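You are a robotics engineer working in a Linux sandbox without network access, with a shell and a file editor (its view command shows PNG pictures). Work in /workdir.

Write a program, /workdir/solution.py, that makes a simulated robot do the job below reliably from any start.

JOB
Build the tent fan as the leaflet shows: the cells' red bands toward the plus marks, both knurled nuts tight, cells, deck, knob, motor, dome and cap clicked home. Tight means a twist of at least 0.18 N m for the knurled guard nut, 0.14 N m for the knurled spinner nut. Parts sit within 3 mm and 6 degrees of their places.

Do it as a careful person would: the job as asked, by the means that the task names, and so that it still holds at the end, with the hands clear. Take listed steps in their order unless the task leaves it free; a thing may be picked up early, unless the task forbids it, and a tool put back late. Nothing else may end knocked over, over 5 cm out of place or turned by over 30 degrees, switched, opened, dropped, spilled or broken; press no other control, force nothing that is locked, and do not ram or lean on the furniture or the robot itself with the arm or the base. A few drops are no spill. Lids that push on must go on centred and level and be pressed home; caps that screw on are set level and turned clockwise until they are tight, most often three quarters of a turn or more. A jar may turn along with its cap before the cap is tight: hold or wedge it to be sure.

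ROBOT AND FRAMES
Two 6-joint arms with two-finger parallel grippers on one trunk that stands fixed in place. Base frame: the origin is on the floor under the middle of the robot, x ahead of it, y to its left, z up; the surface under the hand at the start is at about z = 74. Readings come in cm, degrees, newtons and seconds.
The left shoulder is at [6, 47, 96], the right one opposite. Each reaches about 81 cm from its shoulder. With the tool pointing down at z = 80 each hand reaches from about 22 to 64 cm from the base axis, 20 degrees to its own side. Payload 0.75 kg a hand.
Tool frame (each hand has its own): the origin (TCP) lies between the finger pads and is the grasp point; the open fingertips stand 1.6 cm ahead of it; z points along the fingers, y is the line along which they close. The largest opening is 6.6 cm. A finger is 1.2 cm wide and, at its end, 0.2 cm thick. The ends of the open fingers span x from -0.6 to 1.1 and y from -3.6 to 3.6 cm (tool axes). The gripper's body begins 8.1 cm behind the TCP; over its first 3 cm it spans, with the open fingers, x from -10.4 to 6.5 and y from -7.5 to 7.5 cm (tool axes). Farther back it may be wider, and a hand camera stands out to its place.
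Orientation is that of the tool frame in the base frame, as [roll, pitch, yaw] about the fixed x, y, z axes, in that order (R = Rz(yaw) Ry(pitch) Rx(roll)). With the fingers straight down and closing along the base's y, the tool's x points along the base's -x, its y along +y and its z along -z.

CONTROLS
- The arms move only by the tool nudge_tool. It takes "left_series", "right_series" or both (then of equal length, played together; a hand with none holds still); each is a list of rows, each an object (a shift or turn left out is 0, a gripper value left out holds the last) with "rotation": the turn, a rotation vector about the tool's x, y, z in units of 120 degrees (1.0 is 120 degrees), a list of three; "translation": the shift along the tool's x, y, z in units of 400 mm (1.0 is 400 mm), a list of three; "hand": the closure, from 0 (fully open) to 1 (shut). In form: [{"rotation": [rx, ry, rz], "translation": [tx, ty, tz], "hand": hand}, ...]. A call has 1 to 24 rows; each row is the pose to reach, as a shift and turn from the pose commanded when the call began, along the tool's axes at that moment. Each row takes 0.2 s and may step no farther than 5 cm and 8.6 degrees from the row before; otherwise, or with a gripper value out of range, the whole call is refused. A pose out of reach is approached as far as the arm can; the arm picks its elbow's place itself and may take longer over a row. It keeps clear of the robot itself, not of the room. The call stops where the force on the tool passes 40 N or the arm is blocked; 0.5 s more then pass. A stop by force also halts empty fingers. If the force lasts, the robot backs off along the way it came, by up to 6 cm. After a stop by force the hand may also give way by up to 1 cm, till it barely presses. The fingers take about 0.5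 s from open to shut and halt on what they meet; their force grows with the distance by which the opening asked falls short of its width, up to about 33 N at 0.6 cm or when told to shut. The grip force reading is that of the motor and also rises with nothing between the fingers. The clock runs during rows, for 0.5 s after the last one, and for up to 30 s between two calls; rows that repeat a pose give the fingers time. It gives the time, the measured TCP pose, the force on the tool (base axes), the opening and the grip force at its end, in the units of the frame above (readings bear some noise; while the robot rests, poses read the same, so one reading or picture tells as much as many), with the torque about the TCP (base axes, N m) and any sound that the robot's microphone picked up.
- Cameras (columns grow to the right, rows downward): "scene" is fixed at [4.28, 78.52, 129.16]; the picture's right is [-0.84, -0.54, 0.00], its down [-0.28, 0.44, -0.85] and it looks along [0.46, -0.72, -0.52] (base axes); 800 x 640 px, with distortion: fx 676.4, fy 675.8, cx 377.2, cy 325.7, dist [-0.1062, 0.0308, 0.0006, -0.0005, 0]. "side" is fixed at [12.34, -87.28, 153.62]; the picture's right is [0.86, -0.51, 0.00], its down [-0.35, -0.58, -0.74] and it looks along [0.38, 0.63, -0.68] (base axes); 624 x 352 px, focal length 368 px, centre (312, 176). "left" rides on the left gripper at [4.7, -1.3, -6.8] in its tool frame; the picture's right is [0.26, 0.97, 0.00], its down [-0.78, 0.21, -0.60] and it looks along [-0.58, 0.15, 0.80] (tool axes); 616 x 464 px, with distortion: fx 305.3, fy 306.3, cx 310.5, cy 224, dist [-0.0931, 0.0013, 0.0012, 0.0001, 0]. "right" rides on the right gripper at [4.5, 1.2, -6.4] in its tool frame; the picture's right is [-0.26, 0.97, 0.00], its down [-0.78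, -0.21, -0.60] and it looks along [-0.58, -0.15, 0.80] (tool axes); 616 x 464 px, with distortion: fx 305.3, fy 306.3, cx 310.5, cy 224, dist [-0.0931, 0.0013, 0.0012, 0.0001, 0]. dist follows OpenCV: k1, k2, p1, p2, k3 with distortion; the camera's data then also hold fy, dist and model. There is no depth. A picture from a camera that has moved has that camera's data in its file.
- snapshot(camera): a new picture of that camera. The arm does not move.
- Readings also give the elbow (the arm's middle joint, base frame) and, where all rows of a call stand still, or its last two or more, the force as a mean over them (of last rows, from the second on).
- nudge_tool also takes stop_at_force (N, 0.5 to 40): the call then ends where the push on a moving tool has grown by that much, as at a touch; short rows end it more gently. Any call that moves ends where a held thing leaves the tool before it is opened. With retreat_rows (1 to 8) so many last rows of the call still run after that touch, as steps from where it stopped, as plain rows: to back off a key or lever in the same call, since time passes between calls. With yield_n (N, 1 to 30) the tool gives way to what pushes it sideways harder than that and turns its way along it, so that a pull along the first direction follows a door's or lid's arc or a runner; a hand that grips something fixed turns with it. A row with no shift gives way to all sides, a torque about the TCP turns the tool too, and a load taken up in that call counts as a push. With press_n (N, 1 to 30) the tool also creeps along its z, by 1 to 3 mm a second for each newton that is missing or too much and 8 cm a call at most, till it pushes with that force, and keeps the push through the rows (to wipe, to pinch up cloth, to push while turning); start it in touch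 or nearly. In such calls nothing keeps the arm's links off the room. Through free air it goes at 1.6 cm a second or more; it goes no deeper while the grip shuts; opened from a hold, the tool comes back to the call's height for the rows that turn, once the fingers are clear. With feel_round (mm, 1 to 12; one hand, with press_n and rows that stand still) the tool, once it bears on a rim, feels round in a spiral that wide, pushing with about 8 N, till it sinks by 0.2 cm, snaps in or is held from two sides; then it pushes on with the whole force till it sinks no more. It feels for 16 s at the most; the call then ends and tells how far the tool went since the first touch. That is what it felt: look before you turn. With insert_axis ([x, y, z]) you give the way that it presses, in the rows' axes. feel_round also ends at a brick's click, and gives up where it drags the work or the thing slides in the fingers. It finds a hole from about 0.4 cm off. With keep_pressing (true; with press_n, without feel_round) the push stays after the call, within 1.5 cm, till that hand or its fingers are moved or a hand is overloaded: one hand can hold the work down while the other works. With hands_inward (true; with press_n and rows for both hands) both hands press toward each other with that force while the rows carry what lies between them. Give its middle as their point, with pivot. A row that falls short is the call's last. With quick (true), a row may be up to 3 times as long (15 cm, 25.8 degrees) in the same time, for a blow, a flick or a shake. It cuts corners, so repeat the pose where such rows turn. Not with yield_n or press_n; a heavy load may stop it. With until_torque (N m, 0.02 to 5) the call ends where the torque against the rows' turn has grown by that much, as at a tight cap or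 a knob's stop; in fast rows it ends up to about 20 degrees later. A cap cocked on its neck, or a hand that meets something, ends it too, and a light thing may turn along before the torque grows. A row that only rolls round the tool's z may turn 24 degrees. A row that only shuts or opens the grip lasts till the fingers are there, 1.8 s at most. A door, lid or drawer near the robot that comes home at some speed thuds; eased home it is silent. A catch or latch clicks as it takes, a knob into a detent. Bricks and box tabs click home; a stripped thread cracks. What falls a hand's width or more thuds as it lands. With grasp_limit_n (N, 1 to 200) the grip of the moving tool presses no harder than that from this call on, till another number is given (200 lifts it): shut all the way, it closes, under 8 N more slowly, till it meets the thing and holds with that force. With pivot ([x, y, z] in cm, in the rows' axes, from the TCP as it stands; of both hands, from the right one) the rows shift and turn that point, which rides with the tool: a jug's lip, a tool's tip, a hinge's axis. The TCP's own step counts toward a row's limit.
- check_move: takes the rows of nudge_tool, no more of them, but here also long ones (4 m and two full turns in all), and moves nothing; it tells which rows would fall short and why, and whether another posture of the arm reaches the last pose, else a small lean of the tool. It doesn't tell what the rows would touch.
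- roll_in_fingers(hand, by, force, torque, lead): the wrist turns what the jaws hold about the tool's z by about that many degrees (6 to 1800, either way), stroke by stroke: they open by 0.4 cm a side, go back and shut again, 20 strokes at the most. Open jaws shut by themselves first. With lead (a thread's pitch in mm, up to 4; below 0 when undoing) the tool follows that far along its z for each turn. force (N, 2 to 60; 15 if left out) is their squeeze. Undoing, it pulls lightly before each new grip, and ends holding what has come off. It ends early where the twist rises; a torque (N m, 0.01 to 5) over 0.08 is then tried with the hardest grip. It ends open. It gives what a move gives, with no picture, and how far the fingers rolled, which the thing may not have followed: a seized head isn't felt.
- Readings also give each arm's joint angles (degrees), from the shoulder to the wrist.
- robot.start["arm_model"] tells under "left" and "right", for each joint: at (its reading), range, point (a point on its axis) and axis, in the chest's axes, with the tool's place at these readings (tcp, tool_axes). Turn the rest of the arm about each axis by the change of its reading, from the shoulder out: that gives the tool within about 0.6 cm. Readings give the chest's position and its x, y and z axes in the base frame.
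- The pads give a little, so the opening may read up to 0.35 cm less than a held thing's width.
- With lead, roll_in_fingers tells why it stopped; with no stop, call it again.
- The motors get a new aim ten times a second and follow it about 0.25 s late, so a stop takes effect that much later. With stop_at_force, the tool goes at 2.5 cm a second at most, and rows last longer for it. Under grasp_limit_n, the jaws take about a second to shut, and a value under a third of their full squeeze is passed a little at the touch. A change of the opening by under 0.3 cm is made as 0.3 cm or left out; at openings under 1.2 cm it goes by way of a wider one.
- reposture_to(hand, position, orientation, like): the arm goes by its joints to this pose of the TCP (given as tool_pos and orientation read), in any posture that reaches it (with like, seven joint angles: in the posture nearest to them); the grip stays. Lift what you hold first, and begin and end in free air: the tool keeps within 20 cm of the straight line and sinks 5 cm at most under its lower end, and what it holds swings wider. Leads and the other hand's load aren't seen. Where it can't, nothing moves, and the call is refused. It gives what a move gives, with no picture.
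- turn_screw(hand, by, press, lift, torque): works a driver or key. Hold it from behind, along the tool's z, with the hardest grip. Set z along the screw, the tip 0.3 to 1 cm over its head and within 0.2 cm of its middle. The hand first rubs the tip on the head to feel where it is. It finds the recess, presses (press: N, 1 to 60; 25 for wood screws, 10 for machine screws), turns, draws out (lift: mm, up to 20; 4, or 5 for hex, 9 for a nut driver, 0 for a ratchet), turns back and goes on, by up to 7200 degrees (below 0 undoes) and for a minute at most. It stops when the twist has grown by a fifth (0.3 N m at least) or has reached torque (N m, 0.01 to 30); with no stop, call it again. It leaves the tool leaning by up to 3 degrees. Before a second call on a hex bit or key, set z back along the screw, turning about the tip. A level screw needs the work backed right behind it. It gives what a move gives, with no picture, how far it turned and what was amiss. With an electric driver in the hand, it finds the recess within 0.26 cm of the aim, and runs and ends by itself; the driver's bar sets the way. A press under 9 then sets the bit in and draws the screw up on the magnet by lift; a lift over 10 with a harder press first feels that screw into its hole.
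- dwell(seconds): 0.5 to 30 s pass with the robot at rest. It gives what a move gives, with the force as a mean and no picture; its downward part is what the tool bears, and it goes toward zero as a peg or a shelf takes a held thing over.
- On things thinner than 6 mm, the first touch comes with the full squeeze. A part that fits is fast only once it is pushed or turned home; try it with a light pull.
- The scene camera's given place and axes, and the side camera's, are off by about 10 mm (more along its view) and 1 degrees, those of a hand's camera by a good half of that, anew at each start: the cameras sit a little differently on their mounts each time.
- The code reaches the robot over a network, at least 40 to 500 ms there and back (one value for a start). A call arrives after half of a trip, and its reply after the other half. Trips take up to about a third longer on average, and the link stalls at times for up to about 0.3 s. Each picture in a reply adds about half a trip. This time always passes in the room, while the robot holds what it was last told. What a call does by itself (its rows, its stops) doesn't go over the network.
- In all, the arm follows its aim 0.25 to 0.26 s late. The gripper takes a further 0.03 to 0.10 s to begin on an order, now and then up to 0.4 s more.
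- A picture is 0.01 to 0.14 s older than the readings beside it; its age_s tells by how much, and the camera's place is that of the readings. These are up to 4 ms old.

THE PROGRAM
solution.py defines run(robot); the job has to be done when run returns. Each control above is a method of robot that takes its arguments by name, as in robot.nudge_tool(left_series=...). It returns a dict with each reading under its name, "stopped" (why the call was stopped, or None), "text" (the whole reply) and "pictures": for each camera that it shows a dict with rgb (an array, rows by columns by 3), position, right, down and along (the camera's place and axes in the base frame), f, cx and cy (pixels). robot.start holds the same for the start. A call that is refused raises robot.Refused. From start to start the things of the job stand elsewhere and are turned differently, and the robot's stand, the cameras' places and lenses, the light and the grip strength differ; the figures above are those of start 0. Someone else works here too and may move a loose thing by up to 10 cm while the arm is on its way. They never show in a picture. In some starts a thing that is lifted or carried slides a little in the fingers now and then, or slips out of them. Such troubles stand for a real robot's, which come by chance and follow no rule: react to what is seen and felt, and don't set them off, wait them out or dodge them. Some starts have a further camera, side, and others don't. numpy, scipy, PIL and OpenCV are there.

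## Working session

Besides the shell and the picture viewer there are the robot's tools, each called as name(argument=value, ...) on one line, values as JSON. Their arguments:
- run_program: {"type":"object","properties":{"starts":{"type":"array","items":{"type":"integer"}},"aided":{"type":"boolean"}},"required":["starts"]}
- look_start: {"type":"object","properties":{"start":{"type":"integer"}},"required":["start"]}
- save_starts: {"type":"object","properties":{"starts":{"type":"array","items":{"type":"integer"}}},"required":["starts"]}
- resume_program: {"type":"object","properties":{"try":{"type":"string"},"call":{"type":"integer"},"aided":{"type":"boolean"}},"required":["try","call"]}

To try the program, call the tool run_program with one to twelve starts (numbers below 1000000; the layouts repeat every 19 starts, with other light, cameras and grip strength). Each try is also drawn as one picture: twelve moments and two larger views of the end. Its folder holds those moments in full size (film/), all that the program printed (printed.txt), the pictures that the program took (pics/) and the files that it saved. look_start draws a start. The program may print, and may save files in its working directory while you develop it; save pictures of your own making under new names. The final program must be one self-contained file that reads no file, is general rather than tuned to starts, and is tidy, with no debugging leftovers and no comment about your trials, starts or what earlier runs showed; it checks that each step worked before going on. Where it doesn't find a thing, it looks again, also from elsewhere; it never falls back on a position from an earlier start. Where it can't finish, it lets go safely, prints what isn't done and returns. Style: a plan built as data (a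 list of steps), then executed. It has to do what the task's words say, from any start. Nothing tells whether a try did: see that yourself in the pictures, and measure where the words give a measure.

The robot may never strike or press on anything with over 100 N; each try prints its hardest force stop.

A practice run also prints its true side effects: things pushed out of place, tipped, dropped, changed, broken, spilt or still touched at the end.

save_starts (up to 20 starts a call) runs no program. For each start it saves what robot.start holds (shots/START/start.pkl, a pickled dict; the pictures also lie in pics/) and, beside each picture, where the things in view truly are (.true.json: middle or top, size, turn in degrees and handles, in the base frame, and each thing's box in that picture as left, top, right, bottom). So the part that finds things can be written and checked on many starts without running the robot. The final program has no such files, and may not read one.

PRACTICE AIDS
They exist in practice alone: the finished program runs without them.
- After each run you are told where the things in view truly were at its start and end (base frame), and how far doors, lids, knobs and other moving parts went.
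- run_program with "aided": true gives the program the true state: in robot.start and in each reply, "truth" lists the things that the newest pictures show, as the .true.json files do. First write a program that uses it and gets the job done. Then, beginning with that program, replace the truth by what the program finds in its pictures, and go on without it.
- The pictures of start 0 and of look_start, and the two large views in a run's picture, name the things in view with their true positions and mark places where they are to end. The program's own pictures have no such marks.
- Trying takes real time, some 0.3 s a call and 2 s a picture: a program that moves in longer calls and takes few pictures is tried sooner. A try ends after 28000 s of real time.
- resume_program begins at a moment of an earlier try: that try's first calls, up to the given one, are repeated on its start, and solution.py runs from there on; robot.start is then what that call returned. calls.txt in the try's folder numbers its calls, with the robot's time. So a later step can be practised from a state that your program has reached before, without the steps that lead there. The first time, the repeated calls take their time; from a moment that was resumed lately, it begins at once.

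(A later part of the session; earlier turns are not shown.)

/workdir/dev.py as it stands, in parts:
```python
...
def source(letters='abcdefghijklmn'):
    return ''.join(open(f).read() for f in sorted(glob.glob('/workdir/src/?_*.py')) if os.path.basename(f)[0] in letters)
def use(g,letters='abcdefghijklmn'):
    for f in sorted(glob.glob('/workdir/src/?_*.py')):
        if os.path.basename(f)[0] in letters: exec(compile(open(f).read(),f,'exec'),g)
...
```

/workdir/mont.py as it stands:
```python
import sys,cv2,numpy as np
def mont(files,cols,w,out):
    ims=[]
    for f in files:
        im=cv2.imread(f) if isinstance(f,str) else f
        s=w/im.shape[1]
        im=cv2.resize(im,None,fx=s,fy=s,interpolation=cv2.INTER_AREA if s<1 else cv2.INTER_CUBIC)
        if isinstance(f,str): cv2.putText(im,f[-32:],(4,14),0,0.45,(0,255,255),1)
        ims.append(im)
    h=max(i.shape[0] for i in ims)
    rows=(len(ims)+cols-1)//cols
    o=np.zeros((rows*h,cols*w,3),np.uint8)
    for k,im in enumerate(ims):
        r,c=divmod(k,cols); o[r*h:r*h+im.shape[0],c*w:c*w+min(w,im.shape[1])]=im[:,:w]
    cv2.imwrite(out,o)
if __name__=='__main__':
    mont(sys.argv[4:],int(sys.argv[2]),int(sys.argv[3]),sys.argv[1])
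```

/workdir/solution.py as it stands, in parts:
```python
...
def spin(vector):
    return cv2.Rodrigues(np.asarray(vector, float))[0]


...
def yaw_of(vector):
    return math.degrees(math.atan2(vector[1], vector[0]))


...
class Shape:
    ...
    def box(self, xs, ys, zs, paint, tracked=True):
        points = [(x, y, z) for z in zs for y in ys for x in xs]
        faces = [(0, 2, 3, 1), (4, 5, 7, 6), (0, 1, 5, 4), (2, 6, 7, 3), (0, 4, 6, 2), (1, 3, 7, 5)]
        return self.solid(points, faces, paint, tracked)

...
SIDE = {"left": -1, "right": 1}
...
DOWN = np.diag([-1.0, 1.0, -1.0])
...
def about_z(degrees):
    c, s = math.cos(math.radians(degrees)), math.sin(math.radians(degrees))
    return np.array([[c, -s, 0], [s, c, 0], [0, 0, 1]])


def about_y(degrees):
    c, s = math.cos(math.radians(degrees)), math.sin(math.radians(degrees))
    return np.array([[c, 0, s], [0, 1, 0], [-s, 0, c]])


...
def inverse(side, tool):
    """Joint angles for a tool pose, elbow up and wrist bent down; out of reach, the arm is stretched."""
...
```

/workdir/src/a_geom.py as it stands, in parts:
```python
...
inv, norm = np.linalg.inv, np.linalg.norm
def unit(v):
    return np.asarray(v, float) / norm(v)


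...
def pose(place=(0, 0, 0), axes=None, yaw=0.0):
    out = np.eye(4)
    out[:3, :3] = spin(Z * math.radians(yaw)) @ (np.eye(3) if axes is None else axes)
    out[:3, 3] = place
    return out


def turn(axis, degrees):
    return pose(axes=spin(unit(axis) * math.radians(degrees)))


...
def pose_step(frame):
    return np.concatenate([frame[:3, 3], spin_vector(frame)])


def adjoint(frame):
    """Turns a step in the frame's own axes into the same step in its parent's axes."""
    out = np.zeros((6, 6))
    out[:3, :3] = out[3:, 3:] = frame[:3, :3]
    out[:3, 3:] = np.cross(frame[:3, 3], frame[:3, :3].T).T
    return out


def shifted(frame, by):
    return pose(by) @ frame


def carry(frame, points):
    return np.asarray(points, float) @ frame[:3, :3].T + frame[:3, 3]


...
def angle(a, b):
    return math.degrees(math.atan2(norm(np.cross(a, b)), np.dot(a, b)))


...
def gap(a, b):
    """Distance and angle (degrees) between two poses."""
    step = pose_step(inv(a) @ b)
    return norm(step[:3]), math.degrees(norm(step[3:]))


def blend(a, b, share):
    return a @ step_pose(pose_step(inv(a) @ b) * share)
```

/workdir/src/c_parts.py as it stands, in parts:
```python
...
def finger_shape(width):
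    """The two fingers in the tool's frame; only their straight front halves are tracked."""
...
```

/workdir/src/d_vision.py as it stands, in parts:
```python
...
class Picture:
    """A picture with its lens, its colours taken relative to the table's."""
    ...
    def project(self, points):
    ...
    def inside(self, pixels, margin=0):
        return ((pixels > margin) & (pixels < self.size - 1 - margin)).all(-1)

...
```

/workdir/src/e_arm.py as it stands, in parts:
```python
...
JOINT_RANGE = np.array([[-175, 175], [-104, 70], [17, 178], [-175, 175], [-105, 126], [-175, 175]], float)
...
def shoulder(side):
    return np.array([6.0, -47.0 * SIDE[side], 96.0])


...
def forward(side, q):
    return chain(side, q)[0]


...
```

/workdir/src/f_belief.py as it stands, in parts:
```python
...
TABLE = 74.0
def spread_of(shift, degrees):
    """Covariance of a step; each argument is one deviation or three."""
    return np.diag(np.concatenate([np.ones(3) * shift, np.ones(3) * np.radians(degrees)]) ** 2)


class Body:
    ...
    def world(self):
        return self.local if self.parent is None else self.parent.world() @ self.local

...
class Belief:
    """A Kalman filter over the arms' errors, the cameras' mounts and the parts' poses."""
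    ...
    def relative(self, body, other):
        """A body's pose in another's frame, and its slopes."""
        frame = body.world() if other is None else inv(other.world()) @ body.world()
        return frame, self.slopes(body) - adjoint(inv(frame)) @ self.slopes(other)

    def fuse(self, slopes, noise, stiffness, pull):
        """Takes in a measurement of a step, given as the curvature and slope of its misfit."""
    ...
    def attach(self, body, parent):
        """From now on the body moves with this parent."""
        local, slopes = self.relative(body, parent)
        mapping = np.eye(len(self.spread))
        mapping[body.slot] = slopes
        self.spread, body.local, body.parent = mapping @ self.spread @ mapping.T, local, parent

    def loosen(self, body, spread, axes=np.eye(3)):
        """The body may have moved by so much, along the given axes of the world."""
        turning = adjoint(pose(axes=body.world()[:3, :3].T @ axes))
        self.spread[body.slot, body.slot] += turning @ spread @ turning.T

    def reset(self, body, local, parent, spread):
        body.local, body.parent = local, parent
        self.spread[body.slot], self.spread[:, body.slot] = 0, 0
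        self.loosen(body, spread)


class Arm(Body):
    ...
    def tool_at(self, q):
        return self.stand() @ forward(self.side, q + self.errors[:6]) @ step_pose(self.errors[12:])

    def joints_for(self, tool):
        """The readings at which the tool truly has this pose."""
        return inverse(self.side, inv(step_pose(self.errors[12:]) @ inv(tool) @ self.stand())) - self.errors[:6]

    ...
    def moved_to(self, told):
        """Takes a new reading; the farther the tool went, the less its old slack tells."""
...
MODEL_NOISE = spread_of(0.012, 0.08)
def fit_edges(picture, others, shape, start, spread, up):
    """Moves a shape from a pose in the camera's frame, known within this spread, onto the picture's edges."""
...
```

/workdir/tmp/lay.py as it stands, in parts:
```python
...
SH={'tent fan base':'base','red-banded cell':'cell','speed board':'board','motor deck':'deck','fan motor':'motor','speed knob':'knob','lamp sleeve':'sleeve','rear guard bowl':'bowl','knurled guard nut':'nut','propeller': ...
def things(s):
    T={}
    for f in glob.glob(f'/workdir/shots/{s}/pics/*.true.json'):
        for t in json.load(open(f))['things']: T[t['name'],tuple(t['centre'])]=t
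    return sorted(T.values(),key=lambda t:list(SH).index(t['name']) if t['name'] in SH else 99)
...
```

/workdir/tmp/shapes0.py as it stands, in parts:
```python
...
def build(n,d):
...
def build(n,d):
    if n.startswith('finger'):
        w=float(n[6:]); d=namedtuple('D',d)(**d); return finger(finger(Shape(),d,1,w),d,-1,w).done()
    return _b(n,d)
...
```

```bash
cd /workdir && cat > src/g_motion.py <<'EOF'


# ---------------------------------------------------------------- moving a hand

OPENING = 6.6
# How far each joint's reading stays from its command after it has turned up, or down (degrees).
LAG_UP = np.array([-0.12, -0.3, -0.1, -0.22, -0.22, -0.22])
LAG_DOWN = np.array([0.12, 1.2, 0.1, 0.22, 0.22, 0.22])


class Trouble(Exception):
    """Something did not go as planned."""


def reachable(q, spare=0.0):
    return ((q > JOINT_RANGE[:, 0] + 6 + spare) & (q < JOINT_RANGE[:, 1] - 6 - spare)).all() and q[4] > 15 + spare


def between(side, start, end, pace):
    """Joint angles from start (left out) to end, in steps that a row may take."""
    count = 1
    while True:
        path = [start + (end - start) * share for share in np.linspace(0, 1, count + 1)]
        tools = [forward(side, q) for q in path]
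        longest = max(max(np.divide(gap(a, b), (pace, 1.8 * pace))) for a, b in zip(tools, tools[1:]))
        if longest <= 1:
            return path[1:]
        count = math.ceil(count * longest)


class Hand(Arm):
    """Moves one arm, taking up the play of its joints, and keeps the belief in step with its readings."""

    def __init__(self, robot, belief, side):
        super().__init__(belief, side)
        self.robot, self.closure, self.load, self.table_tone = robot, 0.0, None, None
        self.read(robot.start)
        self.lag = (LAG_UP + LAG_DOWN) / 2
        self.aim = self.q - self.lag
        self.mount = inv(forward(side, self.q)) @ Picture(robot.start["pictures"][side]).told
        self.camera.local = self.mount.copy()

    def read(self, reply):
        axes = Rotation.from_euler("xyz", reply[f"{self.side}_orientation"], degrees=True).as_matrix()
        self.moved_to(pose(reply[f"{self.side}_tool_pos"], axes))
        self.reply, self.width = reply, reply[f"{self.side}_gripper_width"]
        self.force = np.array(reply[f"{self.side}_ft_force"])

    def call(self, control, **arguments):
        self.read(getattr(self.robot, control)(**arguments))
        return self.reply

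    def command(self, aims, **options):
        """Plays these joint commands as rows, and tells why they were stopped, if they were."""
        for first in range(0, len(aims), 20):
            origin, chunk = inv(forward(self.side, self.aim)), aims[first:first + 20]
            steps = [pose_step(origin @ forward(self.side, aim)) for aim in chunk]
            rows = [dict(translation=(step[:3] / 40).tolist(), rotation=(np.degrees(step[3:]) / 120).tolist(),
                         hand=self.closure) for step in steps]
            self.call("nudge_tool", **{f"{self.side}_series": rows}, **options)
            self.aim = chunk[-1]
            if self.reply["stopped"]:
                self.aim = self.q - self.lag
                return self.reply["stopped"]
        return None

    def aims_through(self, goals, pace):
        """Commands that make the readings pass through these joint angles."""
        aims, q = [self.aim], self.q
        for goal in goals:
            lag = self.lag + np.clip(np.abs(goal - q) / 0.06, 0, 1) * (np.where(goal > q, LAG_UP, LAG_DOWN) - self.lag)
            if np.abs(lag - self.lag).max() > 0.8:
                aims += between(self.side, aims[-1], q - lag, 4.5)
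            aims += between(self.side, aims[-1], goal - lag, pace)
            q, self.lag = goal, lag
        return aims[1:]

    def follow(self, goals, pace=4.0):
        """Goes through these joint angles in free air."""
        stopped = self.command(self.aims_through(goals, pace))
        self.aim = self.q - self.lag
        if stopped:
            raise Trouble(f"the {self.side} arm was stopped: {stopped}")

    def line_to(self, tool):
        count = 1 + int(max(np.divide(gap(self.local, tool), (2.0, 6.0))))
        goals = [self.joints_for(blend(self.local, tool, (k + 1) / count)) for k in range(count)]
        if not all(reachable(q, -3) for q in goals):
            raise Trouble(f"the {self.side} arm cannot reach")
        return goals

    def go(self, tool, pace=2.0):
        self.follow(self.line_to(tool), pace)

    def open_to(self, width):
        self.closure = float(np.clip(1 - width / OPENING, 0, 1))
        self.command([self.aim] * 2)

    def shut(self, force):
        self.closure = 1.0
        self.command([self.aim] * 3, grasp_limit_n=force)

    def snapshot(self):
        picture = Picture(self.robot.snapshot(camera=self.side)["pictures"][self.side], self.table_tone)
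        self.table_tone, self.fingers.shape = picture.table_tone, finger_shape(self.width)
        self.moved_to(picture.told @ inv(self.mount))
        return picture
EOF
cat > src/h_sight.py <<'EOF'


# ---------------------------------------------------------------- following the parts in pictures

GOOD_FIT = 0.55
NUDGED = spread_of((0.3, 0.3, 0.01), (0.05, 0.05, 3.0))
SLID = spread_of(0.2, 3.0)


class Part(Body):
    """A part that lies on the table (no parent), is in a hand, or sits in the base."""

    def __init__(self, kind):
        super().__init__(np.eye(4), None, SHAPES[kind])
        self.kind, self.known, self.fitted = kind, False, False

    def carrier(self):
        """The part that this one moves with."""
        return self.parent if self.fitted and self.parent else self


def evidence(fit, spread):
    """Log likelihood of a fit, for a body known within this spread."""
    mixing = np.eye(6) + fit.stiffness @ spread
    return 0.5 * (fit.pull @ spread @ np.linalg.solve(mixing, fit.pull) - np.linalg.slogdet(mixing)[1])


class View:
    """One picture of a hand's camera; the fingers and the known parts in it correct the belief."""

    def __init__(self, hand, parts):
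        self.hand, self.belief, self.parts = hand, hand.belief, parts
        self.picture, self.fits = hand.snapshot(), {}
        self.track(hand.fingers)
        for part in sorted(parts, key=lambda part: (part is not hand.load, -part.shape.radius)):
            if part.known and self.in_field(part):
                self.track(part)

    def in_field(self, part):
        middle = carry(inv(self.hand.camera.world()) @ part.world(), part.shape.middle)
        return middle[2] > 3 and norm(middle) < 55 and angle(middle, Z) < 60 and self.picture.inside(
            self.picture.project(middle), -0.5 * part.shape.radius * self.picture.focal[0] / middle[2])

    def others(self, body):
        back = inv(self.hand.camera.world())
        bodies = [self.hand.fingers] + [part for part in self.parts if part.known]
        return [(other.shape, back @ other.world()) for other in bodies if other is not body]

    def fit(self, body, frame, spread):
        return fit_edges(self.picture, self.others(body), body.shape, frame, spread, self.hand.camera.world()[2, :3])

    def track(self, body, leeway=1.0):
        """Fits a body; if the picture says that it has been moved, its old place is given up."""
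        frame, slopes = self.belief.relative(body, self.hand.camera)
        still = moved = slopes @ self.belief.spread @ slopes.T + MODEL_NOISE
        if body is not self.hand.fingers:
            carrier = body.carrier()
            shift = self.belief.in_own_axes(carrier, leeway ** 2 * (SLID if carrier.parent else NUDGED))
            moved = still + slopes[:, carrier.slot] @ shift @ slopes[:, carrier.slot].T
        fit = self.fits[body] = self.fit(body, frame, moved)
        if fit.share > GOOD_FIT:
            if evidence(fit, moved) > evidence(fit, still) + 6:
                self.belief.spread[carrier.slot, carrier.slot] += shift
            self.belief.fuse(slopes, MODEL_NOISE, fit.stiffness, fit.pull)
        return fit.share > GOOD_FIT

    def shows(self, part):
        return part in self.fits and self.fits[part].share > GOOD_FIT
EOF
python3 - <<'EOF'
s=open('/workdir/src/f_belief.py').read()
a=s.index('    def loosen('); b=s.index('    def reset(')
s=s[:a]+'''    @staticmethod
    def in_own_axes(body, spread):
        turning = adjoint(pose(axes=body.world()[:3, :3].T))
        return turning @ spread @ turning.T

    def loosen(self, body, spread):
        """The body may have moved by so much, along the world's axes."""
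        self.spread[body.slot, body.slot] += self.in_own_axes(body, spread)

'''+s[b:]
open('/workdir/src/f_belief.py','w').write(s)
EOF
cat > src/i_room.py <<'EOF'


# ---------------------------------------------------------------- room for the hand

TIPS = np.array([0.3, 0.0, 1.55])
FINGER = dict(z=(-8.1, -5.0, -3.7, 1.55), front=(2.0, 2.8, 1.95, 0.9), back=(-3.2, -2.35, -2.0, -0.25),
              inner=(1.0, 0.85, 0.55, 0.0), outer=(3.2, 2.6, 2.45, 0.2))
HAND_BOXES = np.array([[(-10.4, -7.5, -22.0), (6.5, 7.5, -8.1)], [(2.5, -3.5, -11.0), (7.0, 3.5, -6.3)]])
HAND_CORNERS = np.array([(x, y, z) for box in HAND_BOXES for x in box[:, 0] for y in box[:, 1] for z in box[:, 2]])


def box_distance(points, low, high):
    beyond = np.maximum(low - points, points - high)
    return norm(np.maximum(beyond, 0), axis=1) + np.minimum(beyond.max(1), 0)


def finger_distance(points, width):
    x, side, z = points[:, 0], np.abs(points[:, 1]) - width / 2, points[:, 2]
    front, back, inner, outer = (np.interp(z, FINGER["z"], FINGER[key]) for key in ("front", "back", "inner", "outer"))
    return np.maximum.reduce([x - front, back - x, 0.9 * (side - outer), inner - side, z - TIPS[2]])


def hand_room(tool, width, points):
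    """The least distance of the hand from these points and of its body from the table; the body's counts less."""
    local = carry(inv(tool), points)
    local = local[(np.abs(local + 8 * Z) < 18).all(1)]
    body = min([box_distance(local, *box).min(initial=9) for box in HAND_BOXES]
               + [carry(tool, HAND_CORNERS)[:, 2].min() - TABLE])
    return min(finger_distance(local, width).min(initial=9), body - 0.5)


def part_room(shape, frame, points):
    """The least distance of a part's bounding box, or cylinder if it is round, from these points."""
    local, low, high = carry(inv(frame), points), shape.points.min(0), shape.points.max(0)
    across = norm(shape.points[:, :2], axis=1).max()
    round_distance = np.maximum(norm(local[:, :2], axis=1) - across, np.maximum(low[2] - local[:, 2], local[:, 2] - high[2]))
    return np.maximum(box_distance(local, low, high), round_distance).min(initial=9)


def raised(hand, tool, height):
    """Joint angles for the tool so much higher, drawn in toward the shoulder as far as need be."""
    tool = shifted(tool, Z * height)
    inward = unit((shoulder(hand.side) - tool[:3, 3]) * (1, 1, 0))
    for distance in np.arange(0, 25, 0.5):
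        q = hand.joints_for(shifted(tool, inward * distance))
        if q[2] > JOINT_RANGE[2, 0] + 8:
            break
    return q


def travel(hand, goal, points, margin=1.5):
    """Goes to these joint angles, rising on the way no higher than is needed to pass over everything."""
    load = hand.load

    def room(q):
        tool = hand.tool_at(q)
        least = min(hand_room(tool, hand.width, points), carry(tool, TIPS)[2] - TABLE)
        if load:
            frame = tool @ load.local
            least = min(least, part_room(load.shape, frame, points), carry(frame, load.shape.points)[:, 2].min() - TABLE)
        return least

    needed, best = min(margin, room(hand.q) - 0.05, room(goal) - 0.05), None
    for height in (0, 2, 4, 7, 10, 14, 18, 23):
        level = min(hand.local[2, 3], hand.tool_at(goal)[2, 3]) + height
        stops = [raised(hand, tool, level - tool[2, 3]) for tool in (hand.local, hand.tool_at(goal))
                 if tool[2, 3] < level - 0.5] + [goal]
        path = [q for a, b in zip([hand.q] + stops, stops) for q in between(hand.side, a, b, 2.5)]
        if all(reachable(q, -3) for q in stops):
            level_part = [q for q in path if hand.tool_at(q)[2, 3] > level - 1.0]
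            short = max(needed - min(map(room, path)), (margin if height else 0) - min(map(room, level_part), default=0))
            if best is None or short < best[0] - 0.1:
                best = short, stops
            if short <= 0:
                break
    if best is None or best[0] > margin:
        raise Trouble(f"the {hand.side} arm finds no free way")
    hand.follow(best[1], 3.0 if load else 4.5)
EOF
cat > tmp/devkit.py <<'EOF'


# ---- dev only
import pickle, time
np.set_printoptions(precision=2, suppress=True, linewidth=170)
NAMES={'tent fan base':'base','red-banded cell':'cell','speed board':'board','motor deck':'deck','fan motor':'motor','speed knob':'knob','lamp sleeve':'sleeve','rear guard bowl':'bowl','knurled guard nut':'nut','propeller':'propeller','knurled spinner nut':'spinner','domed guard':'dome','hub cap':'cap'}
def truepose(n,t):
    c=t['centre']
    if n=='cell': return pose(c,yaw=t['yaw'])@turn(X,-90)
    if n=='motor': return pose((c[0],c[1],75.65),yaw=t['yaw'])@turn(Y,90)@pose((0,0,-4.15))
    return pose((c[0],c[1],74),yaw=t['yaw'])
def deg6(s): return s*[1,1,1,57.3,57.3,57.3]
EOF
./py - <<'EOF'
from dev import *
import pickle
r=pickle.load(open('shots/0/start.pkl','rb'))
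print(r.keys()); print(json.load(open('shots/0/pics/000_scene.true.json'))['things'][:3])
use(globals(),'abcdefghi')
t=time.time(); print({k:len(s.cloud) for k,s in SHAPES.items()},time.time()-t)
from lay import things
for t in things(14): print(t)
EOF
```

```text
dict_keys(['stopped', 'text', 't', 'left_tool_pos', 'left_orientation', 'left_ft_force', 'left_ft_torque', 'left_gripper_width', 'left_grasp_force', 'left_joint angles', 'left_elbow', 'right_tool_pos', 'right_orientation', 'right_ft_force', 'right_ft_torque', 'right_gripper_width', 'right_grasp_force', 'right_joint angles', 'right_elbow', 'chest position', 'chest axes', 'pictures', 'arm_model'])
[{'name': 'tent fan base', 'centre': [48.9, -5.3, 75.5], 'size': [13.0, 13.0, 3.0], 'yaw': 173.0, 'tilt': 0, 'foot_top_z': [74.0, 77.0], 'box': [372, 277, 483, 346]}, {'name': 'speed board', 'centre': [31.8, -26.1, 75.6], 'size': [8.0, 2.6, 3.2], 'yaw': 35.0, 'tilt': 0, 'foot_top_z': [74.0, 77.2], 'box': [546, 276, 594, 297]}, {'name': 'lamp sleeve', 'centre': [32.1, 27.3, 75.4], 'size': [5.8, 5.7, 2.9], 'yaw': -17.0, 'tilt': 0, 'foot_top_z': [74.0, 76.9], 'box': [393, 440, 444, 493]}]
{'base': 2405, 'deck': 1542, 'bowl': 1424, 'dome': 1176, 'propeller': 657, 'cell': 176, 'board': 166, 'motor': 316, 'sleeve': 384, 'cap': 176, 'nut': 152, 'spinner': 96, 'knob': 60} 0.1451578140258789
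{'name': 'tent fan base', 'centre': [48.2, 6.4, 75.5], 'size': [13.0, 13.0, 3.0], 'yaw': -62.0, 'tilt': 0, 'foot_top_z': [74.0, 77.0], 'box': [-44, -11, 127, 155]}
{'name': 'red-banded cell', 'centre': [31.0, 45.1, 74.9], 'size': [1.8, 6.5, 1.8], 'yaw': -20.0, 'tilt': 0, 'foot_top_z': [74.0, 75.8], 'box': [378, -33, 436, 24]}
{'name': 'red-banded cell', 'centre': [34.5, 34.4, 74.9], 'size': [1.8, 6.5, 1.8], 'yaw': -177.0, 'tilt': 0, 'foot_top_z': [74.0, 75.8], 'box': [266, -18, 333, 17]}
{'name': 'red-banded cell', 'centre': [29.5, -4.6, 74.9], 'size': [1.8, 6.5, 1.8], 'yaw': -175.0, 'tilt': 0, 'foot_top_z': [74.0, 75.8]}
{'name': 'red-banded cell', 'centre': [28.6, 15.7, 74.9], 'size': [1.8, 6.5, 1.8], 'yaw': 153.0, 'tilt': 0, 'foot_top_z': [74.0, 75.8]}
{'name': 'speed board', 'centre': [36.0, -15.5, 75.6], 'size': [8.0, 2.6, 3.2], 'yaw': -141.0, 'tilt': 0, 'foot_top_z': [74.0, 77.2]}
{'name': 'motor deck', 'centre': [47.5, 25.1, 74.9], 'size': [13.0, 13.0, 1.8], 'yaw': -7.0, 'tilt': 0, 'foot_top_z': [74.0, 75.8], 'box': [138, 18, 266, 164]}
{'name': 'fan motor', 'centre': [40.5, 49.6, 75.6], 'size': [3.3, 3.3, 8.3], 'yaw': -101.0, 'tilt': 90, 'foot_top_z': [74.0, 77.3], 'box': [381, 78, 446, 125]}
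{'name': 'speed knob', 'centre': [35.7, -6.5, 74.7], 'size': [2.2, 2.2, 1.4], 'yaw': 42.0, 'tilt': 0, 'foot_top_z': [74.0, 75.4]}
{'name': 'lamp sleeve', 'centre': [41.6, 38.3, 75.4], 'size': [5.8, 5.7, 2.9], 'yaw': 11.0, 'tilt': 0, 'foot_top_z': [74.0, 76.9], 'box': [292, 50, 345, 108]}
{'name': 'rear guard bowl', 'centre': [60.7, 46.8, 75.9], 'size': [15.1, 15.1, 3.8], 'yaw': 102.0, 'tilt': 0, 'foot_top_z': [74.0, 77.8], 'box': [287, 176, 388, 265]}
{'name': 'knurled guard nut', 'centre': [30.1, 7.8, 74.6], 'size': [4.2, 4.2, 1.2], 'yaw': -32.0, 'tilt': 0, 'foot_top_z': [74.0, 75.2]}
{'name': 'propeller', 'centre': [49.0, -11.5, 75.2], 'size': [13.1, 12.8, 2.4], 'yaw': -9.0, 'tilt': 0, 'foot_top_z': [74.0, 76.4], 'box': [-46, 65, -21, 118]}
{'name': 'knurled spinner nut', 'centre': [27.1, -11.6, 74.8], 'size': [2.6, 2.5, 1.6], 'yaw': -43.0, 'tilt': 0, 'foot_top_z': [74.0, 75.6]}
{'name': 'domed guard', 'centre': [45.8, -39.3, 76.1], 'size': [15.8, 15.8, 4.2], 'yaw': -107.0, 'tilt': 0, 'foot_top_z': [74.0, 78.2]}
{'name': 'hub cap', 'centre': [32.0, -26.9, 74.7], 'size': [4.2, 4.2, 1.4], 'yaw': 80.0, 'tilt': 0, 'foot_top_z': [74.0, 75.4]}
```

```bash
cd /workdir && cat > src/j_grasps.py <<'EOF'


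# ---------------------------------------------------------------- choosing grasps

# width and force: between the fingers; height: of the fingertips on the upright part; middle: where on
# its axis a lying part is taken; places: x, y and the yaw at which the fingers close along y.
Grip = namedtuple("Grip", "width force height middle places")
ACROSS = [(0, 0, yaw) for yaw in range(0, 180, 15)]
WALLS = [(*carry(turn(Z, yaw), (along, -6.345, 0))[:2], yaw) for yaw in (0, 90, 270) for along in (-4.4, -2.2, 0, 2.2, 4.4)]
RIM = [(*carry(turn(Z, yaw), (0, -7.4, 0))[:2], yaw) for yaw in range(0, 360, 15)]
GRIPS = dict(
    base=Grip(0.31, 200, 1.6, None, WALLS), cell=Grip(1.8, 25, 0.0, 0.0, ACROSS),
    board=Grip(1.34, 25, 0.3, None, [(-1.02, 0, 0)]), deck=Grip(4.8, 200, 0.95, None, ACROSS),
    knob=Grip(2.2, 25, 0.25, 0.7, ACROSS), motor=Grip(3.3, 200, 1.4, 2.1, ACROSS),
    sleeve=Grip(5.74, 15, 1.2, 1.4, ACROSS), bowl=Grip(0.31, 200, 2.3, None, RIM),
    nut=Grip(4.14, 25, 0.2, 0.6, ACROSS), propeller=Grip(3.0, 25, 1.45, None, ACROSS),
    spinner=Grip(2.56, 25, 0.2, 0.7, ACROSS), dome=Grip(4.8, 200, 3.35, None, ACROSS),
    cap=Grip(4.2, 25, 0.72, 0.95, ACROSS))
MARGIN = 0.55


def lying(frame):
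    return abs(frame[2, 2]) < 0.5


def open_width(part):
    return min(GRIPS[part.kind].width + 2 * MARGIN, OPENING)


def grasps_of(part, pitches, rolls=(0,)):
    """Poses of the tool for taking a part where it is, each with a cost for its lean and its lever."""
    grip, frame = GRIPS[part.kind], part.world()
    if lying(frame):
        middle = carry(frame, Z * grip.middle)
        holds = [(pose(middle, DOWN, yaw_of(frame[:3, 2]) + flip) @ turn(X, roll) @ pose(0.45 * Z), abs(roll) / 5)
                 for flip in (0, 180) for roll in rolls]
    else:
        holds = [(frame @ pose((x, y, grip.height), DOWN, yaw + flip), math.hypot(x, y) / 1.5)
                 for x, y, yaw in grip.places for flip in (0, 180)]
    return [(hold @ pose(-0.55 * abs(math.sin(math.radians(pitch))) * Z) @ turn(Y, pitch) @ pose(-TIPS),
             cost + abs(pitch) / 10) for hold, cost in holds for pitch in pitches]


def posture_cost(hand, tool):
    """How awkward a pose is for the arm."""
    q = hand.joints_for(tool)
    if not reachable(q, 2):
        return math.inf
    return max(45 - q[2], 0) / 10 + max(30 - q[4], 0) / 10 + (q[3] / 70) ** 2 + (q[5] / 120) ** 2


def room_cost(tool, width, points):
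    """How near the hand comes to other things at a pose and as it backs off from there."""
    room = min(hand_room(tool @ pose(-back * Z), width, points) for back in (0, 1.5, 4))
    tips = carry(tool, [TIPS + (x, y * (width / 2 + 0.2), 0) for x in (-0.5, 0.5) for y in (-1, 1)])
    return math.inf if room < 0.05 or tips[:, 2].min() < TABLE + 0.05 else 8 * max(0.8 - room, 0)


def cheapest(options, extra_cost):
    """The option with the least sum of its own cost and the extra one; options are (thing, cost)."""
    best = None, math.inf
    for thing, cost in sorted(options, key=lambda option: option[1]):
        if cost >= best[1]:
            break
        cost += extra_cost(thing)
        if cost < best[1]:
            best = thing, cost
    return best
EOF
cat > tmp/devkit2.py <<'EOF'
import io, base64, zlib
class Counted:
    def __init__(s,robot,n=0): s.robot=robot; s.start=robot.start; s.Refused=robot.Refused; s.n=n; s.truth=None
    def __getattr__(s,name):
        f=getattr(s.robot,name)
        def g(**k):
            s.n+=1; r=f(**k)
            if r.get('truth'): s.truth=r['truth']
            s.last=r
            return r
        return g
class _P(pickle.Pickler):
    def persistent_id(s,o):
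        if isinstance(o,Counted): return 'robot'
        if isinstance(o,type) and globals().get(o.__name__) is o: return 'class '+o.__name__
        if isinstance(o,Shape):
            for k,v in SHAPES.items():
                if v is o: return 'shape '+k
def dumps(o):
    f=io.BytesIO(); _P(f,4).dump(o); return zlib.compress(f.getvalue())
def loads(b,robot):
    class U(pickle.Unpickler):
        def persistent_load(s,p):
            k=p.split(); return robot if k[0]=='robot' else globals()[k[1]] if k[0]=='class' else SHAPES[k[1]]
    return U(io.BytesIO(zlib.decompress(b))).load()
def checkpoint(robot,o,tag):
    open(f'state_{robot.n:04d}_{tag}.bin','wb').write(dumps(o)); print('== checkpoint',robot.n,tag)
EOF
cat > build.py <<'EOF'
# usage: build.py letters experiment.py [layout or statefile]
import sys,base64
sys.path[:0]=['/workdir','/workdir/tmp']
from dev import *
from lay import things
s=source(sys.argv[1])+open('tmp/devkit.py').read()+open('tmp/devkit2.py').read()
s+='STATE=None; N0=0\n'
for a in sys.argv[3:]:
    if a.endswith('.bin'): s+=f"STATE={base64.b64encode(open(a,'rb').read())!r}; N0={int(os.path.basename(a).split('_')[1])}\n"
    else: s+=f"THINGS={things(int(a))!r}\n"
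open('solution.py','w').write(s+open(sys.argv[2]).read())
EOF
cat > tmp/x1.py <<'EOF'
class Scene:
    def __init__(s,robot):
        s.belief=Belief(); s.hands={h:Hand(robot,s.belief,h) for h in SIDE}; s.parts=[]
        for t in THINGS:
            n=NAMES[t['name']]; p=s.belief.add(Part(n),np.zeros((6,6))); s.belief.reset(p,truepose(n,t),None,spread_of((0.1,0.1,0.02),(0.05,0.05,1))); p.known=True; s.parts.append(p)
    def look(s,h):
        v=View(h,s.parts); print('  look',h.robot.n,h.side,' '.join(f"{getattr(b,'kind','fin')[:3]}{f.share:.2f}" for b,f in v.fits.items())); return v
    def points(s,*skip): return np.concatenate([carry(p.world(),p.shape.cloud) for p in s.parts if p.known and p not in skip])
    def part(s,k,i=0): return [p for p in s.parts if p.kind==k][i]
def viewq(hand,target,dist):
    best=None; M=hand.mount; line=M[:3,:3]@unit((0,-0.2,1)); az=yaw_of(target-shoulder(hand.side))
    for out in (-15,0,15,25,35):
        for side in (-24,-12,0,12,24):
            for roll in range(-165,166,15):
                R=about_z(az)@about_y(-out)@spin(X*math.radians(side))@about_z(roll)@DOWN
                q=hand.joints_for(pose(target-R@(line*dist+M[:3,3]),R))
                if not reachable(q,5): continue
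                c=max(angle(R@line,-Z),8)+0.05*np.abs(q-hand.q).sum()
                if best is None or c<best[0]: best=(c,q)
    return best[1]
def report(hand,goal,tag):
    print('  ',tag,'err',(hand.local[:3,3]-goal[:3,3]),'q',hand.q-hand.joints_for(goal),'F',hand.force,'w',hand.width)
def home(S,h): travel(h,inverse(h.side,pose((30,-47*SIDE[h.side],98),DOWN)),S.points())
def pick(S,h,p,tool):
    g=inv(p.world())@tool; h.open_to(open_width(p))
    travel(h,h.joints_for(tool@pose(-6*Z)),S.points())
    for back,see in ((2.5,1),(1,1),(0.3,0),(0,0)):
        if see: S.look(h)
        goal=p.world()@g@pose(-back*Z); h.go(goal); report(h,goal,f'pick{back}')
    S.look(h); h.shut(GRIPS[p.kind].force); print(h.reply['text'])
    S.belief.attach(p,h); S.belief.loosen(p,SLID); h.load=p; S.look(h); print('inhand',deg6(pose_step(g@p.local)))
    h.go(shifted(h.local,3*Z)); S.look(h); print('inhand',deg6(pose_step(g@p.local)),h.force)
    return g
def put(S,h,p,frame):
    travel(h,h.joints_for(shifted(frame,3*Z)@inv(p.local)),S.points(p))
    for up,see in ((1.2,1),(0.4,1),(0.0,0),(-0.1,0)):
        if see: S.look(h)
        goal=shifted(frame,up*Z)@inv(p.local); h.go(goal); report(h,goal,f'put{up}')
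    S.look(h); h.open_to(open_width(p)); S.belief.attach(p,None); S.belief.loosen(p,SLID); h.load=None
    h.go(h.local@pose(-5*Z)); S.look(h); print('placed',deg6(pose_step(inv(frame)@p.local)))
def best_grasp(S,h,p,pitches,rolls=(0,)):
    pts=S.points(p)
    tool,c=cheapest([(t,c+posture_cost(h,t)) for t,c in grasps_of(p,pitches,rolls)],lambda t:room_cost(t,open_width(p),pts))
    print('grasp',p.kind,c,None if tool is None else (inv(p.world())@tool)[:3,3],None if tool is None else h.joints_for(tool)); return tool
EOF
cat > tmp/x1a.py <<'EOF'
exec(open('/dev/null').read())
def run(robot):
    robot=Counted(robot); S=Scene(robot); L,R=S.hands['left'],S.hands['right']
    home(S,L)
    for x,y in ((38,-12),(57,-10),(50,-40)):
        travel(R,viewq(R,np.array([x,y,74.]),33),S.points()); S.look(R)
    checkpoint(robot,S,'seen')
    b=S.part('base'); t=best_grasp(S,R,b,range(-40,41,10)); pick(S,R,b,t)
    frame=pose((38,-18,74),b.world()[:3,:3]); frame=pose((37,-18,74),yaw=yaw_of(b.world()[:3,0]))
    put(S,R,b,frame); checkpoint(robot,S,'base')
EOF
sed -i 1d tmp/x1a.py; cat tmp/x1.py tmp/x1a.py > tmp/x.py; ./py - <<'EOF'
from dev import *
from lay import things,SH
for s in (12,):
    for t in things(s): print(SH[t['name']],t['centre'],t['yaw'])
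EOF
./py build.py abcdefghij tmp/x.py 12
```

```text
base [41.9, -2.1, 75.5] -8.0
cell [27.5, 32.3, 74.9] -159.0
cell [30.6, 9.3, 74.9] -69.0
cell [41.1, 24.6, 74.9] -31.0
cell [38.9, 10.3, 74.9] 61.0
board [27.6, 18.7, 75.6] 25.0
deck [55.8, 14.0, 74.9] 1.0
motor [53.6, 27.2, 75.6] -31.0
knob [52.3, 2.4, 74.7] 171.0
sleeve [31.7, 44.8, 75.4] -116.0
bowl [63.4, 43.5, 75.9] 95.0
nut [56.5, -6.5, 74.6] 51.0
prop [44.6, -26.0, 75.2] 155.0
spin [32.5, -28.1, 74.8] -92.0
dome [45.6, -47.0, 76.1] 147.0
cap [60.3, -18.8, 74.7] -172.0
```

```bash
cd /workdir && cat > tmp/x1a.py <<'EOF'
def run(robot):
    robot=Counted(robot); S=Scene(robot); L,R=S.hands['left'],S.hands['right']
    home(S,R)
    for x,y in ((38,12),(57,10),(50,40)):
        travel(L,viewq(L,np.array([x,y,74.]),33),S.points()); S.look(L)
    checkpoint(robot,S,'seen')
    b=S.part('base'); t=best_grasp(S,L,b,range(-40,41,10)); pick(S,L,b,t)
    put(S,L,b,pose((45.5,39.5,74),yaw=20)); checkpoint(robot,S,'base')
EOF
cat tmp/x1.py tmp/x1a.py > tmp/x.py; ./py build.py abcdefghij tmp/x.py 12
```

```text
(no output)
```

run_program(starts=[12])

```text
start 12: the program ran to its end; ended at 36 s after 32 calls; force stops 0; side effects: none; picture: runs/008_start12/film.png
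truly, at the start (base frame, cm): tent fan base middle [41.9, -2.1, 75.5], turned -8.0 degrees; speed board middle [27.6, 18.7, 75.6], turned 25.0 degrees; lamp sleeve middle [31.7, 44.8, 75.4], turned -116.0 degrees; rear guard bowl middle [63.4, 43.5, 75.9], turned 95.0 degrees; propeller middle [44.6, -26.0, 75.2], turned 155.0 degrees; red-banded cell middle [27.5, 32.3, 74.9], turned -159.0 degrees; red-banded cell middle [30.6, 9.3, 74.9], turned -69.0 degrees; red-banded cell middle [41.1, 24.6, 74.9], turned -31.0 degrees; red-banded cell middle [38.9, 10.3, 74.9], turned 61.0 degrees; motor deck middle [55.8, 14.0, 74.9], turned 1.0 degrees; speed knob middle [52.3, 2.4, 74.7], turned 171.0 degrees; fan motor middle [53.6, 27.2, 75.6], turned -31.0 degrees; knurled guard nut middle [56.5, -6.5, 74.6], turned 51.0 degrees; knurled spinner nut middle [32.5, -28.1, 74.8], turned -92.0 degrees; domed guard middle [45.6, -47.0, 76.1], turned 147.0 degrees; hub cap middle [60.3, -18.8, 74.7], turned -172.0 degrees
truly, at the end (base frame, cm): tent fan base middle [45.6, 39.5, 75.5], turned 20.0 degrees; speed board middle [27.6, 18.7, 75.6], turned 25.0 degrees; lamp sleeve middle [31.7, 44.8, 75.4], turned -116.0 degrees; rear guard bowl middle [63.4, 43.5, 75.9], turned 95.0 degrees; propeller middle [44.6, -26.0, 75.2], turned 155.0 degrees; red-banded cell middle [27.5, 32.3, 74.9], turned -159.0 degrees; red-banded cell middle [30.6, 9.3, 74.9], turned -69.0 degrees; red-banded cell middle [41.1, 24.6, 74.9], turned -31.0 degrees; red-banded cell middle [38.9, 10.3, 74.9], turned 61.0 degrees; motor deck middle [55.8, 14.0, 74.9], turned 1.0 degrees; speed knob middle [52.3, 2.4, 74.7], turned 171.0 degrees; fan motor middle [53.6, 27.2, 75.6], turned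 -31.0 degrees; knurled guard nut middle [56.5, -6.5, 74.6], turned 51.0 degrees; knurled spinner nut middle [32.5, -28.1, 74.8], turned -92.0 degrees; domed guard middle [45.6, -47.0, 76.1], turned 147.0 degrees; hub cap middle [60.3, -18.8, 74.7], turned -172.0 degrees
 kno0.00
   pick2.5 err [ 0.3  -0.13  0.35] q [-0.17  0.19 -1.08 -0.06  0.62  0.08] F [ 0.2 -0.2  2.5] w 1.44
  look 13 left fin0.85 bas0.88 dom0.71 pro0.82 cap0.76 nut0.92 spi0.91
   pick1 err [0.09 0.09 0.02] q [-0.13 -0.35  0.65  0.03 -0.57  0.03] F [ 1.2 -1.3  3.1] w 1.44
   pick0.3 err [-0.13  0.05 -0.44] q [ 0.13  0.47 -0.05 -0.13 -0.04  0.14] F [-5.2  9.7  0.6] w 1.44
   pick0 err [-0.11  0.02 -0.13] q [ 0.06  0.18 -0.11  0.08  0.22 -0.1 ] F [  6.4 -10.1  -2.7] w 1.41
  look 17 left fin0.83 bas0.78 pro0.81 cap0.80 spi0.91
t: 23.4
left_tool_pos: [35.54, -1.36, 77.14]
left_orientation: [-179.0, 0.7, 82.4]
left_ft_force: [6.1, -11.5, -0.3]
left_mean force: [5.93, -10.96, -0.93]
left_ft_torque: [0.34, 0.02, -0.04]
left_gripper_width: 0.24
left_grasp_force: 33.3
left_joint angles: [58.2, 57.3, 0.0, 52.4, 1.3, 70.5, -39.9]
left_elbow: [21.0, 22.79, 107.18]
right_tool_pos: [29.94, -46.87, 97.94]
right_orientation: [179.1, 0.5, -180.0]
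right_ft_force: [3.9, -0.9, 0.7]
right_mean force: [4.07, -0.16, 0.41]
right_ft_torque: [0.02, 0.1, -0.03]
right_gripper_width: 6.6
right_grasp_force: 0.1
right_joint angles: [-0.5, -20.8, 0.0, 126.7, 1.0, 73.6, -0.8]
right_elbow: [0.9, -46.99, 126.2]
left joints allow a turn about the tool's z of: [130.0, -210.0]
chest position: [0.01, -0.01, 95.99]
chest axes: [[1.0, 0.0, 0.0], [0.0, 1.0, 0.0], [0.0, 0.0, 1.0]]
  look 19 left fin0.77 bas0.80 pro0.00 cap0.82 spi0.87
inhand [ 0.02  0.02  0.15 -0.31 -0.26  0.11]
  look 21 left fin0.76 bas0.80 dom0.00 pro0.00 cap0.84 nut0.00 spi0.92
inhand [ 0.01  0.01  0.11 -0.31  0.12  0.1 ] [ 5.  -7.9 -5.1]
  look 23 left fin0.74 bas0.77 dec0.79 bow0.89 mot0.00 boa0.72 cel0.77 cel0.89 cel0.00 cel0.00 nut0.87 kno0.90
   put1.2 err [-0.01 -0.07  0.06] q [-0.12 -0.25  0.29  0.63 -0.44 -0.39] F [ 1.9  0.5 -0.7] w 0.24
  look 25 left fin0.75 bas0.78 dec0.86 bow0.87 mot0.00 boa0.70 cel0.00 cel0.88 cel0.00 cel0.00 nut0.00 kno0.92
   put0.4 err [-0.22  0.06 -0.11] q [ 0.2   0.13  0.1  -0.55  0.33  0.52] F [-2.9  0.6  0.2] w 0.24
   put0.0 err [-0.18  0.02  0.01] q [ 0.07 -0.03  0.04 -0.04  0.45 -0.02] F [-6.7  1.4  3.8] w 0.24
   put-0.1 err [-0.09  0.05  0.06] q [-0.04 -0.13  0.08  0.03  0.23 -0.09] F [-10.1   3.4  13.2] w 0.24
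  look 29 left fin0.76 bas0.77 dec0.78 bow0.84 mot0.00 boa0.71 cel0.00 cel0.00 cel0.92 cel0.00 kno0.00
  look 32 left fin0.84 dec0.87 bas0.87 bow0.89 mot0.00 boa0.65 cel0.78 cel0.00 cel0.89 cel0.00 nut0.91 kno0.93
placed [0.04 0.01 0.03 0.11 0.03 0.32]
== checkpoint 32 base
```

View /workdir/runs/008_start12/film.png

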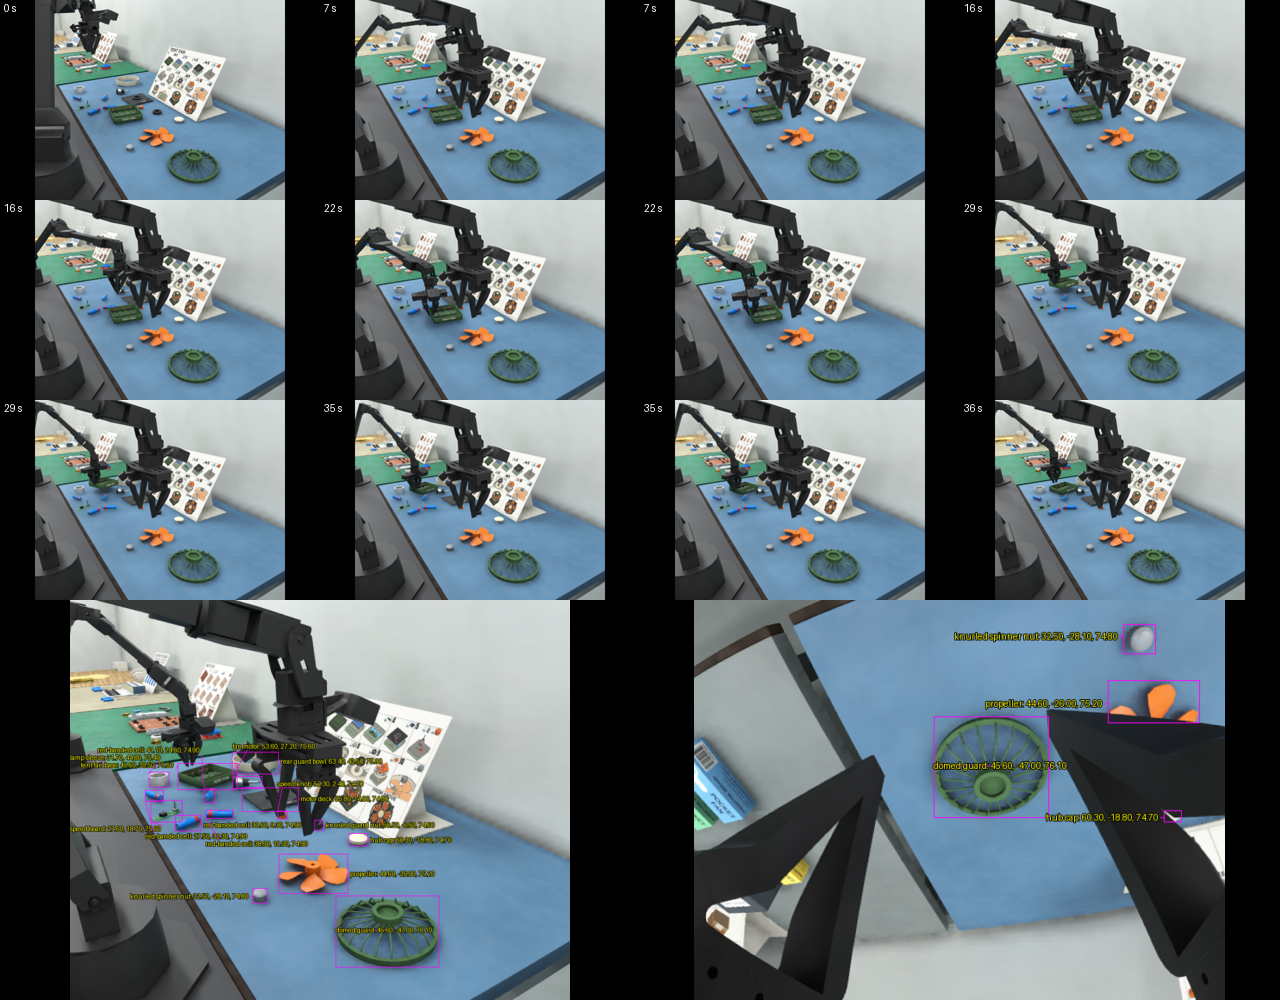

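```bash
cd /workdir && ls runs/008_start12 runs/008_start12/pics | head -60; head -c 1500 runs/008_start12/calls.txt; cat tmp/stiff.py; sed -n 1,12p runs/008_start12/printed.txt
```

```text
runs/008_start12:
calls.txt
film
film.png
pics
printed.txt
solution.py
state_0007_seen.bin
state_0032_base.bin

runs/008_start12/pics:
000_left.json
000_left.png
000_right.json
000_right.png
000_scene.json
000_scene.png
000_side.json
000_side.png
003_left.json
003_left.png
006_left.json
006_left.png
008_left.json
008_left.png
013_left.json
013_left.png
015_left.json
015_left.png
020_left.json
020_left.png
022_left.json
022_left.png
024_left.json
024_left.png
027_left.json
027_left.png
029_left.json
029_left.png
033_left.json
033_left.png
037_left.json
037_left.png
1 3.3 s nudge_tool
2 4.9 s nudge_tool
3 5.0 s snapshot
4 7.0 s nudge_tool
5 7.1 s snapshot
6 9.7 s nudge_tool
7 9.8 s snapshot
8 11.2 s nudge_tool
9 15.8 s nudge_tool
10 17.4 s nudge_tool
11 17.6 s snapshot
12 18.8 s nudge_tool
13 18.9 s snapshot
14 19.9 s nudge_tool
15 20.8 s nudge_tool
16 21.7 s nudge_tool
17 21.8 s snapshot
18 23.4 s nudge_tool
19 23.5 s snapshot
20 24.6 s nudge_tool
21 24.7 s snapshot
22 29.2 s nudge_tool
23 29.3 s snapshot
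24 30.5 s nudge_tool
25 30.6 s snapshot
26 31.7 s nudge_tool
27 32.5 s nudge_tool
28 33.2 s nudge_tool
29 33.3 s snapshot
30 34.8 s nudge_tool
31 36.1 s nudge_tool
32 36.3 s snapshot
from dev import *
use(globals(),'abe')
def told(r,h): return pose(r[h+'_tool_pos'],Rotation.from_euler('xyz',r[h+'_orientation'],degrees=True).as_matrix())
A=[];B=[];S=[];Dn=[]
for s in range(10):
    L=pickle.load(open(f'runs/007_start{s}/log.pkl','rb')); prev={}
    for e in L:
        if e[0]!='move': continue
        _,h,cmd,r=e; T=told(r,h); q=inverse(h,T); qc=inverse(h,cmd); J=jacobian(h,q)/math.radians(1)
        w=np.concatenate([T[:3,:3].T@r[h+'_ft_force']*0.01,T[:3,:3].T@r[h+'_ft_torque']])
        A.append(q-qc); B.append(J.T@w); S.append(s); Dn.append(qc-prev.get(h,qc)); prev[h]=qc
        if s==0: print(h,qc,A[-1],B[-1],np.sign(Dn[-1].round(1)))
A,B,S,Dn=map(np.array,(A,B,S,Dn))
for j in range(6):
    p=np.polyfit(A[:,j],B[:,j],1); print(j,'Nm/deg',p,'res',np.std(B[:,j]-np.polyval(p,A[:,j])),'up',A[Dn[:,j]>3,j].mean().round(2),A[Dn[:,j]>3,j].std().round(2),'down',A[Dn[:,j]<-3,j].mean().round(2),A[Dn[:,j]<-3,j].std().round(2))
print(r['text'])
L=pickle.load(open(f'runs/007_start4/log.pkl','rb'))
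ims=[cv2.imdecode(e[3]['rgb'],1)[:,:,::-1] for e in L if e[0]=='snap' and e[2]=='survey']
mont(ims,4,480,'tmp/m.png')
  look 3 left fin0.86 dec0.94 bas0.80 bow0.84 pro0.83 mot0.87 boa0.90 cel0.90 cel0.89 cel0.92 cel0.88 sle0.89 cap0.83 nut0.00 kno0.92
  look 5 left fin0.80 dec0.94 bas0.87 bow0.88 mot0.86 boa0.76 cel0.00 cel0.88 cel0.90 cel0.86 sle0.00 nut0.90 kno0.90
  look 7 left fin0.85 bow0.86 mot0.87 boa0.83 cel0.93 cel0.91 sle0.88
== checkpoint 7 seen
grasp base 4.34100650414759 [-6.34 -0.3   3.15] [ 58.08  57.7   51.35   1.35  71.08 -39.91]
  look 11 left fin0.85 bas0.85 dom0.85 pro0.90 cap0.83 nut0.92 spi0.91 kno0.00
   pick2.5 err [ 0.3  -0.13  0.35] q [-0.17  0.19 -1.08 -0.06  0.62  0.08] F [ 0.2 -0.2  2.5] w 1.44
  look 13 left fin0.85 bas0.88 dom0.71 pro0.82 cap0.76 nut0.92 spi0.91
   pick1 err [0.09 0.09 0.02] q [-0.13 -0.35  0.65  0.03 -0.57  0.03] F [ 1.2 -1.3  3.1] w 1.44
   pick0.3 err [-0.13  0.05 -0.44] q [ 0.13  0.47 -0.05 -0.13 -0.04  0.14] F [-5.2  9.7  0.6] w 1.44
   pick0 err [-0.11  0.02 -0.13] q [ 0.06  0.18 -0.11  0.08  0.22 -0.1 ] F [  6.4 -10.1  -2.7] w 1.41
  look 17 left fin0.83 bas0.78 pro0.81 cap0.80 spi0.91
```

```bash
cd /workdir && cat > tmp/x1b.py <<'EOF'
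def run(robot):
    robot=Counted(robot,N0); S=loads(base64.b64decode(STATE),robot); L,R=S.hands['left'],S.hands['right']
    h=L; T=pose((42,56,82),DOWN,yaw=14); travel(h,h.joints_for(T),S.points()); h.open_to(0)
    log=[]
    def step(d,tag,n=1,hold=0,**k):
        a0=h.aim; T0=forward('left',a0)
        aims=[inverse('left',shifted(T0,np.array(d)*(i+1)/n)) for i in range(n)]; aims+=aims[-1:]*hold
        h.command(aims,**k); log.append((tag,h.aim.copy(),h.q.copy(),h.force.copy(),h.reply['left_ft_torque']))
        print(tag,'lag',h.q-h.aim,'pos',h.local[:3,3],'F',h.force,h.reply['stopped'] or '')
    for i in range(8): step((0,0,0),'hold',2)
    for i in range(10): step((0,0,-0.3),'down')
    for i in range(4): step((0,0,0),'hold',2)
    for i in range(8): step((-0.1,0,0),'in')
    for i in range(8): step((0.1,0,0),'out')
    for i in range(8): step((0,0,0.4),'up')
    for i in range(3):
        step((0,0,-3),'fastdown',2); step((0,0,3),'fastup',2); step((0,0,-3),'slowdown',12); step((0,0,3),'slowup',12)
    for i in range(8): step((0,0,-0.5),'down',2,1)
    pickle.dump(log,open('log.pkl','wb'))
    checkpoint(robot,S,'hover')
EOF
cat tmp/x1.py tmp/x1b.py > tmp/x.py; ./py build.py abcdefghij tmp/x.py runs/008_start12/state_0032_base.bin
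```

```text
(no output)
```

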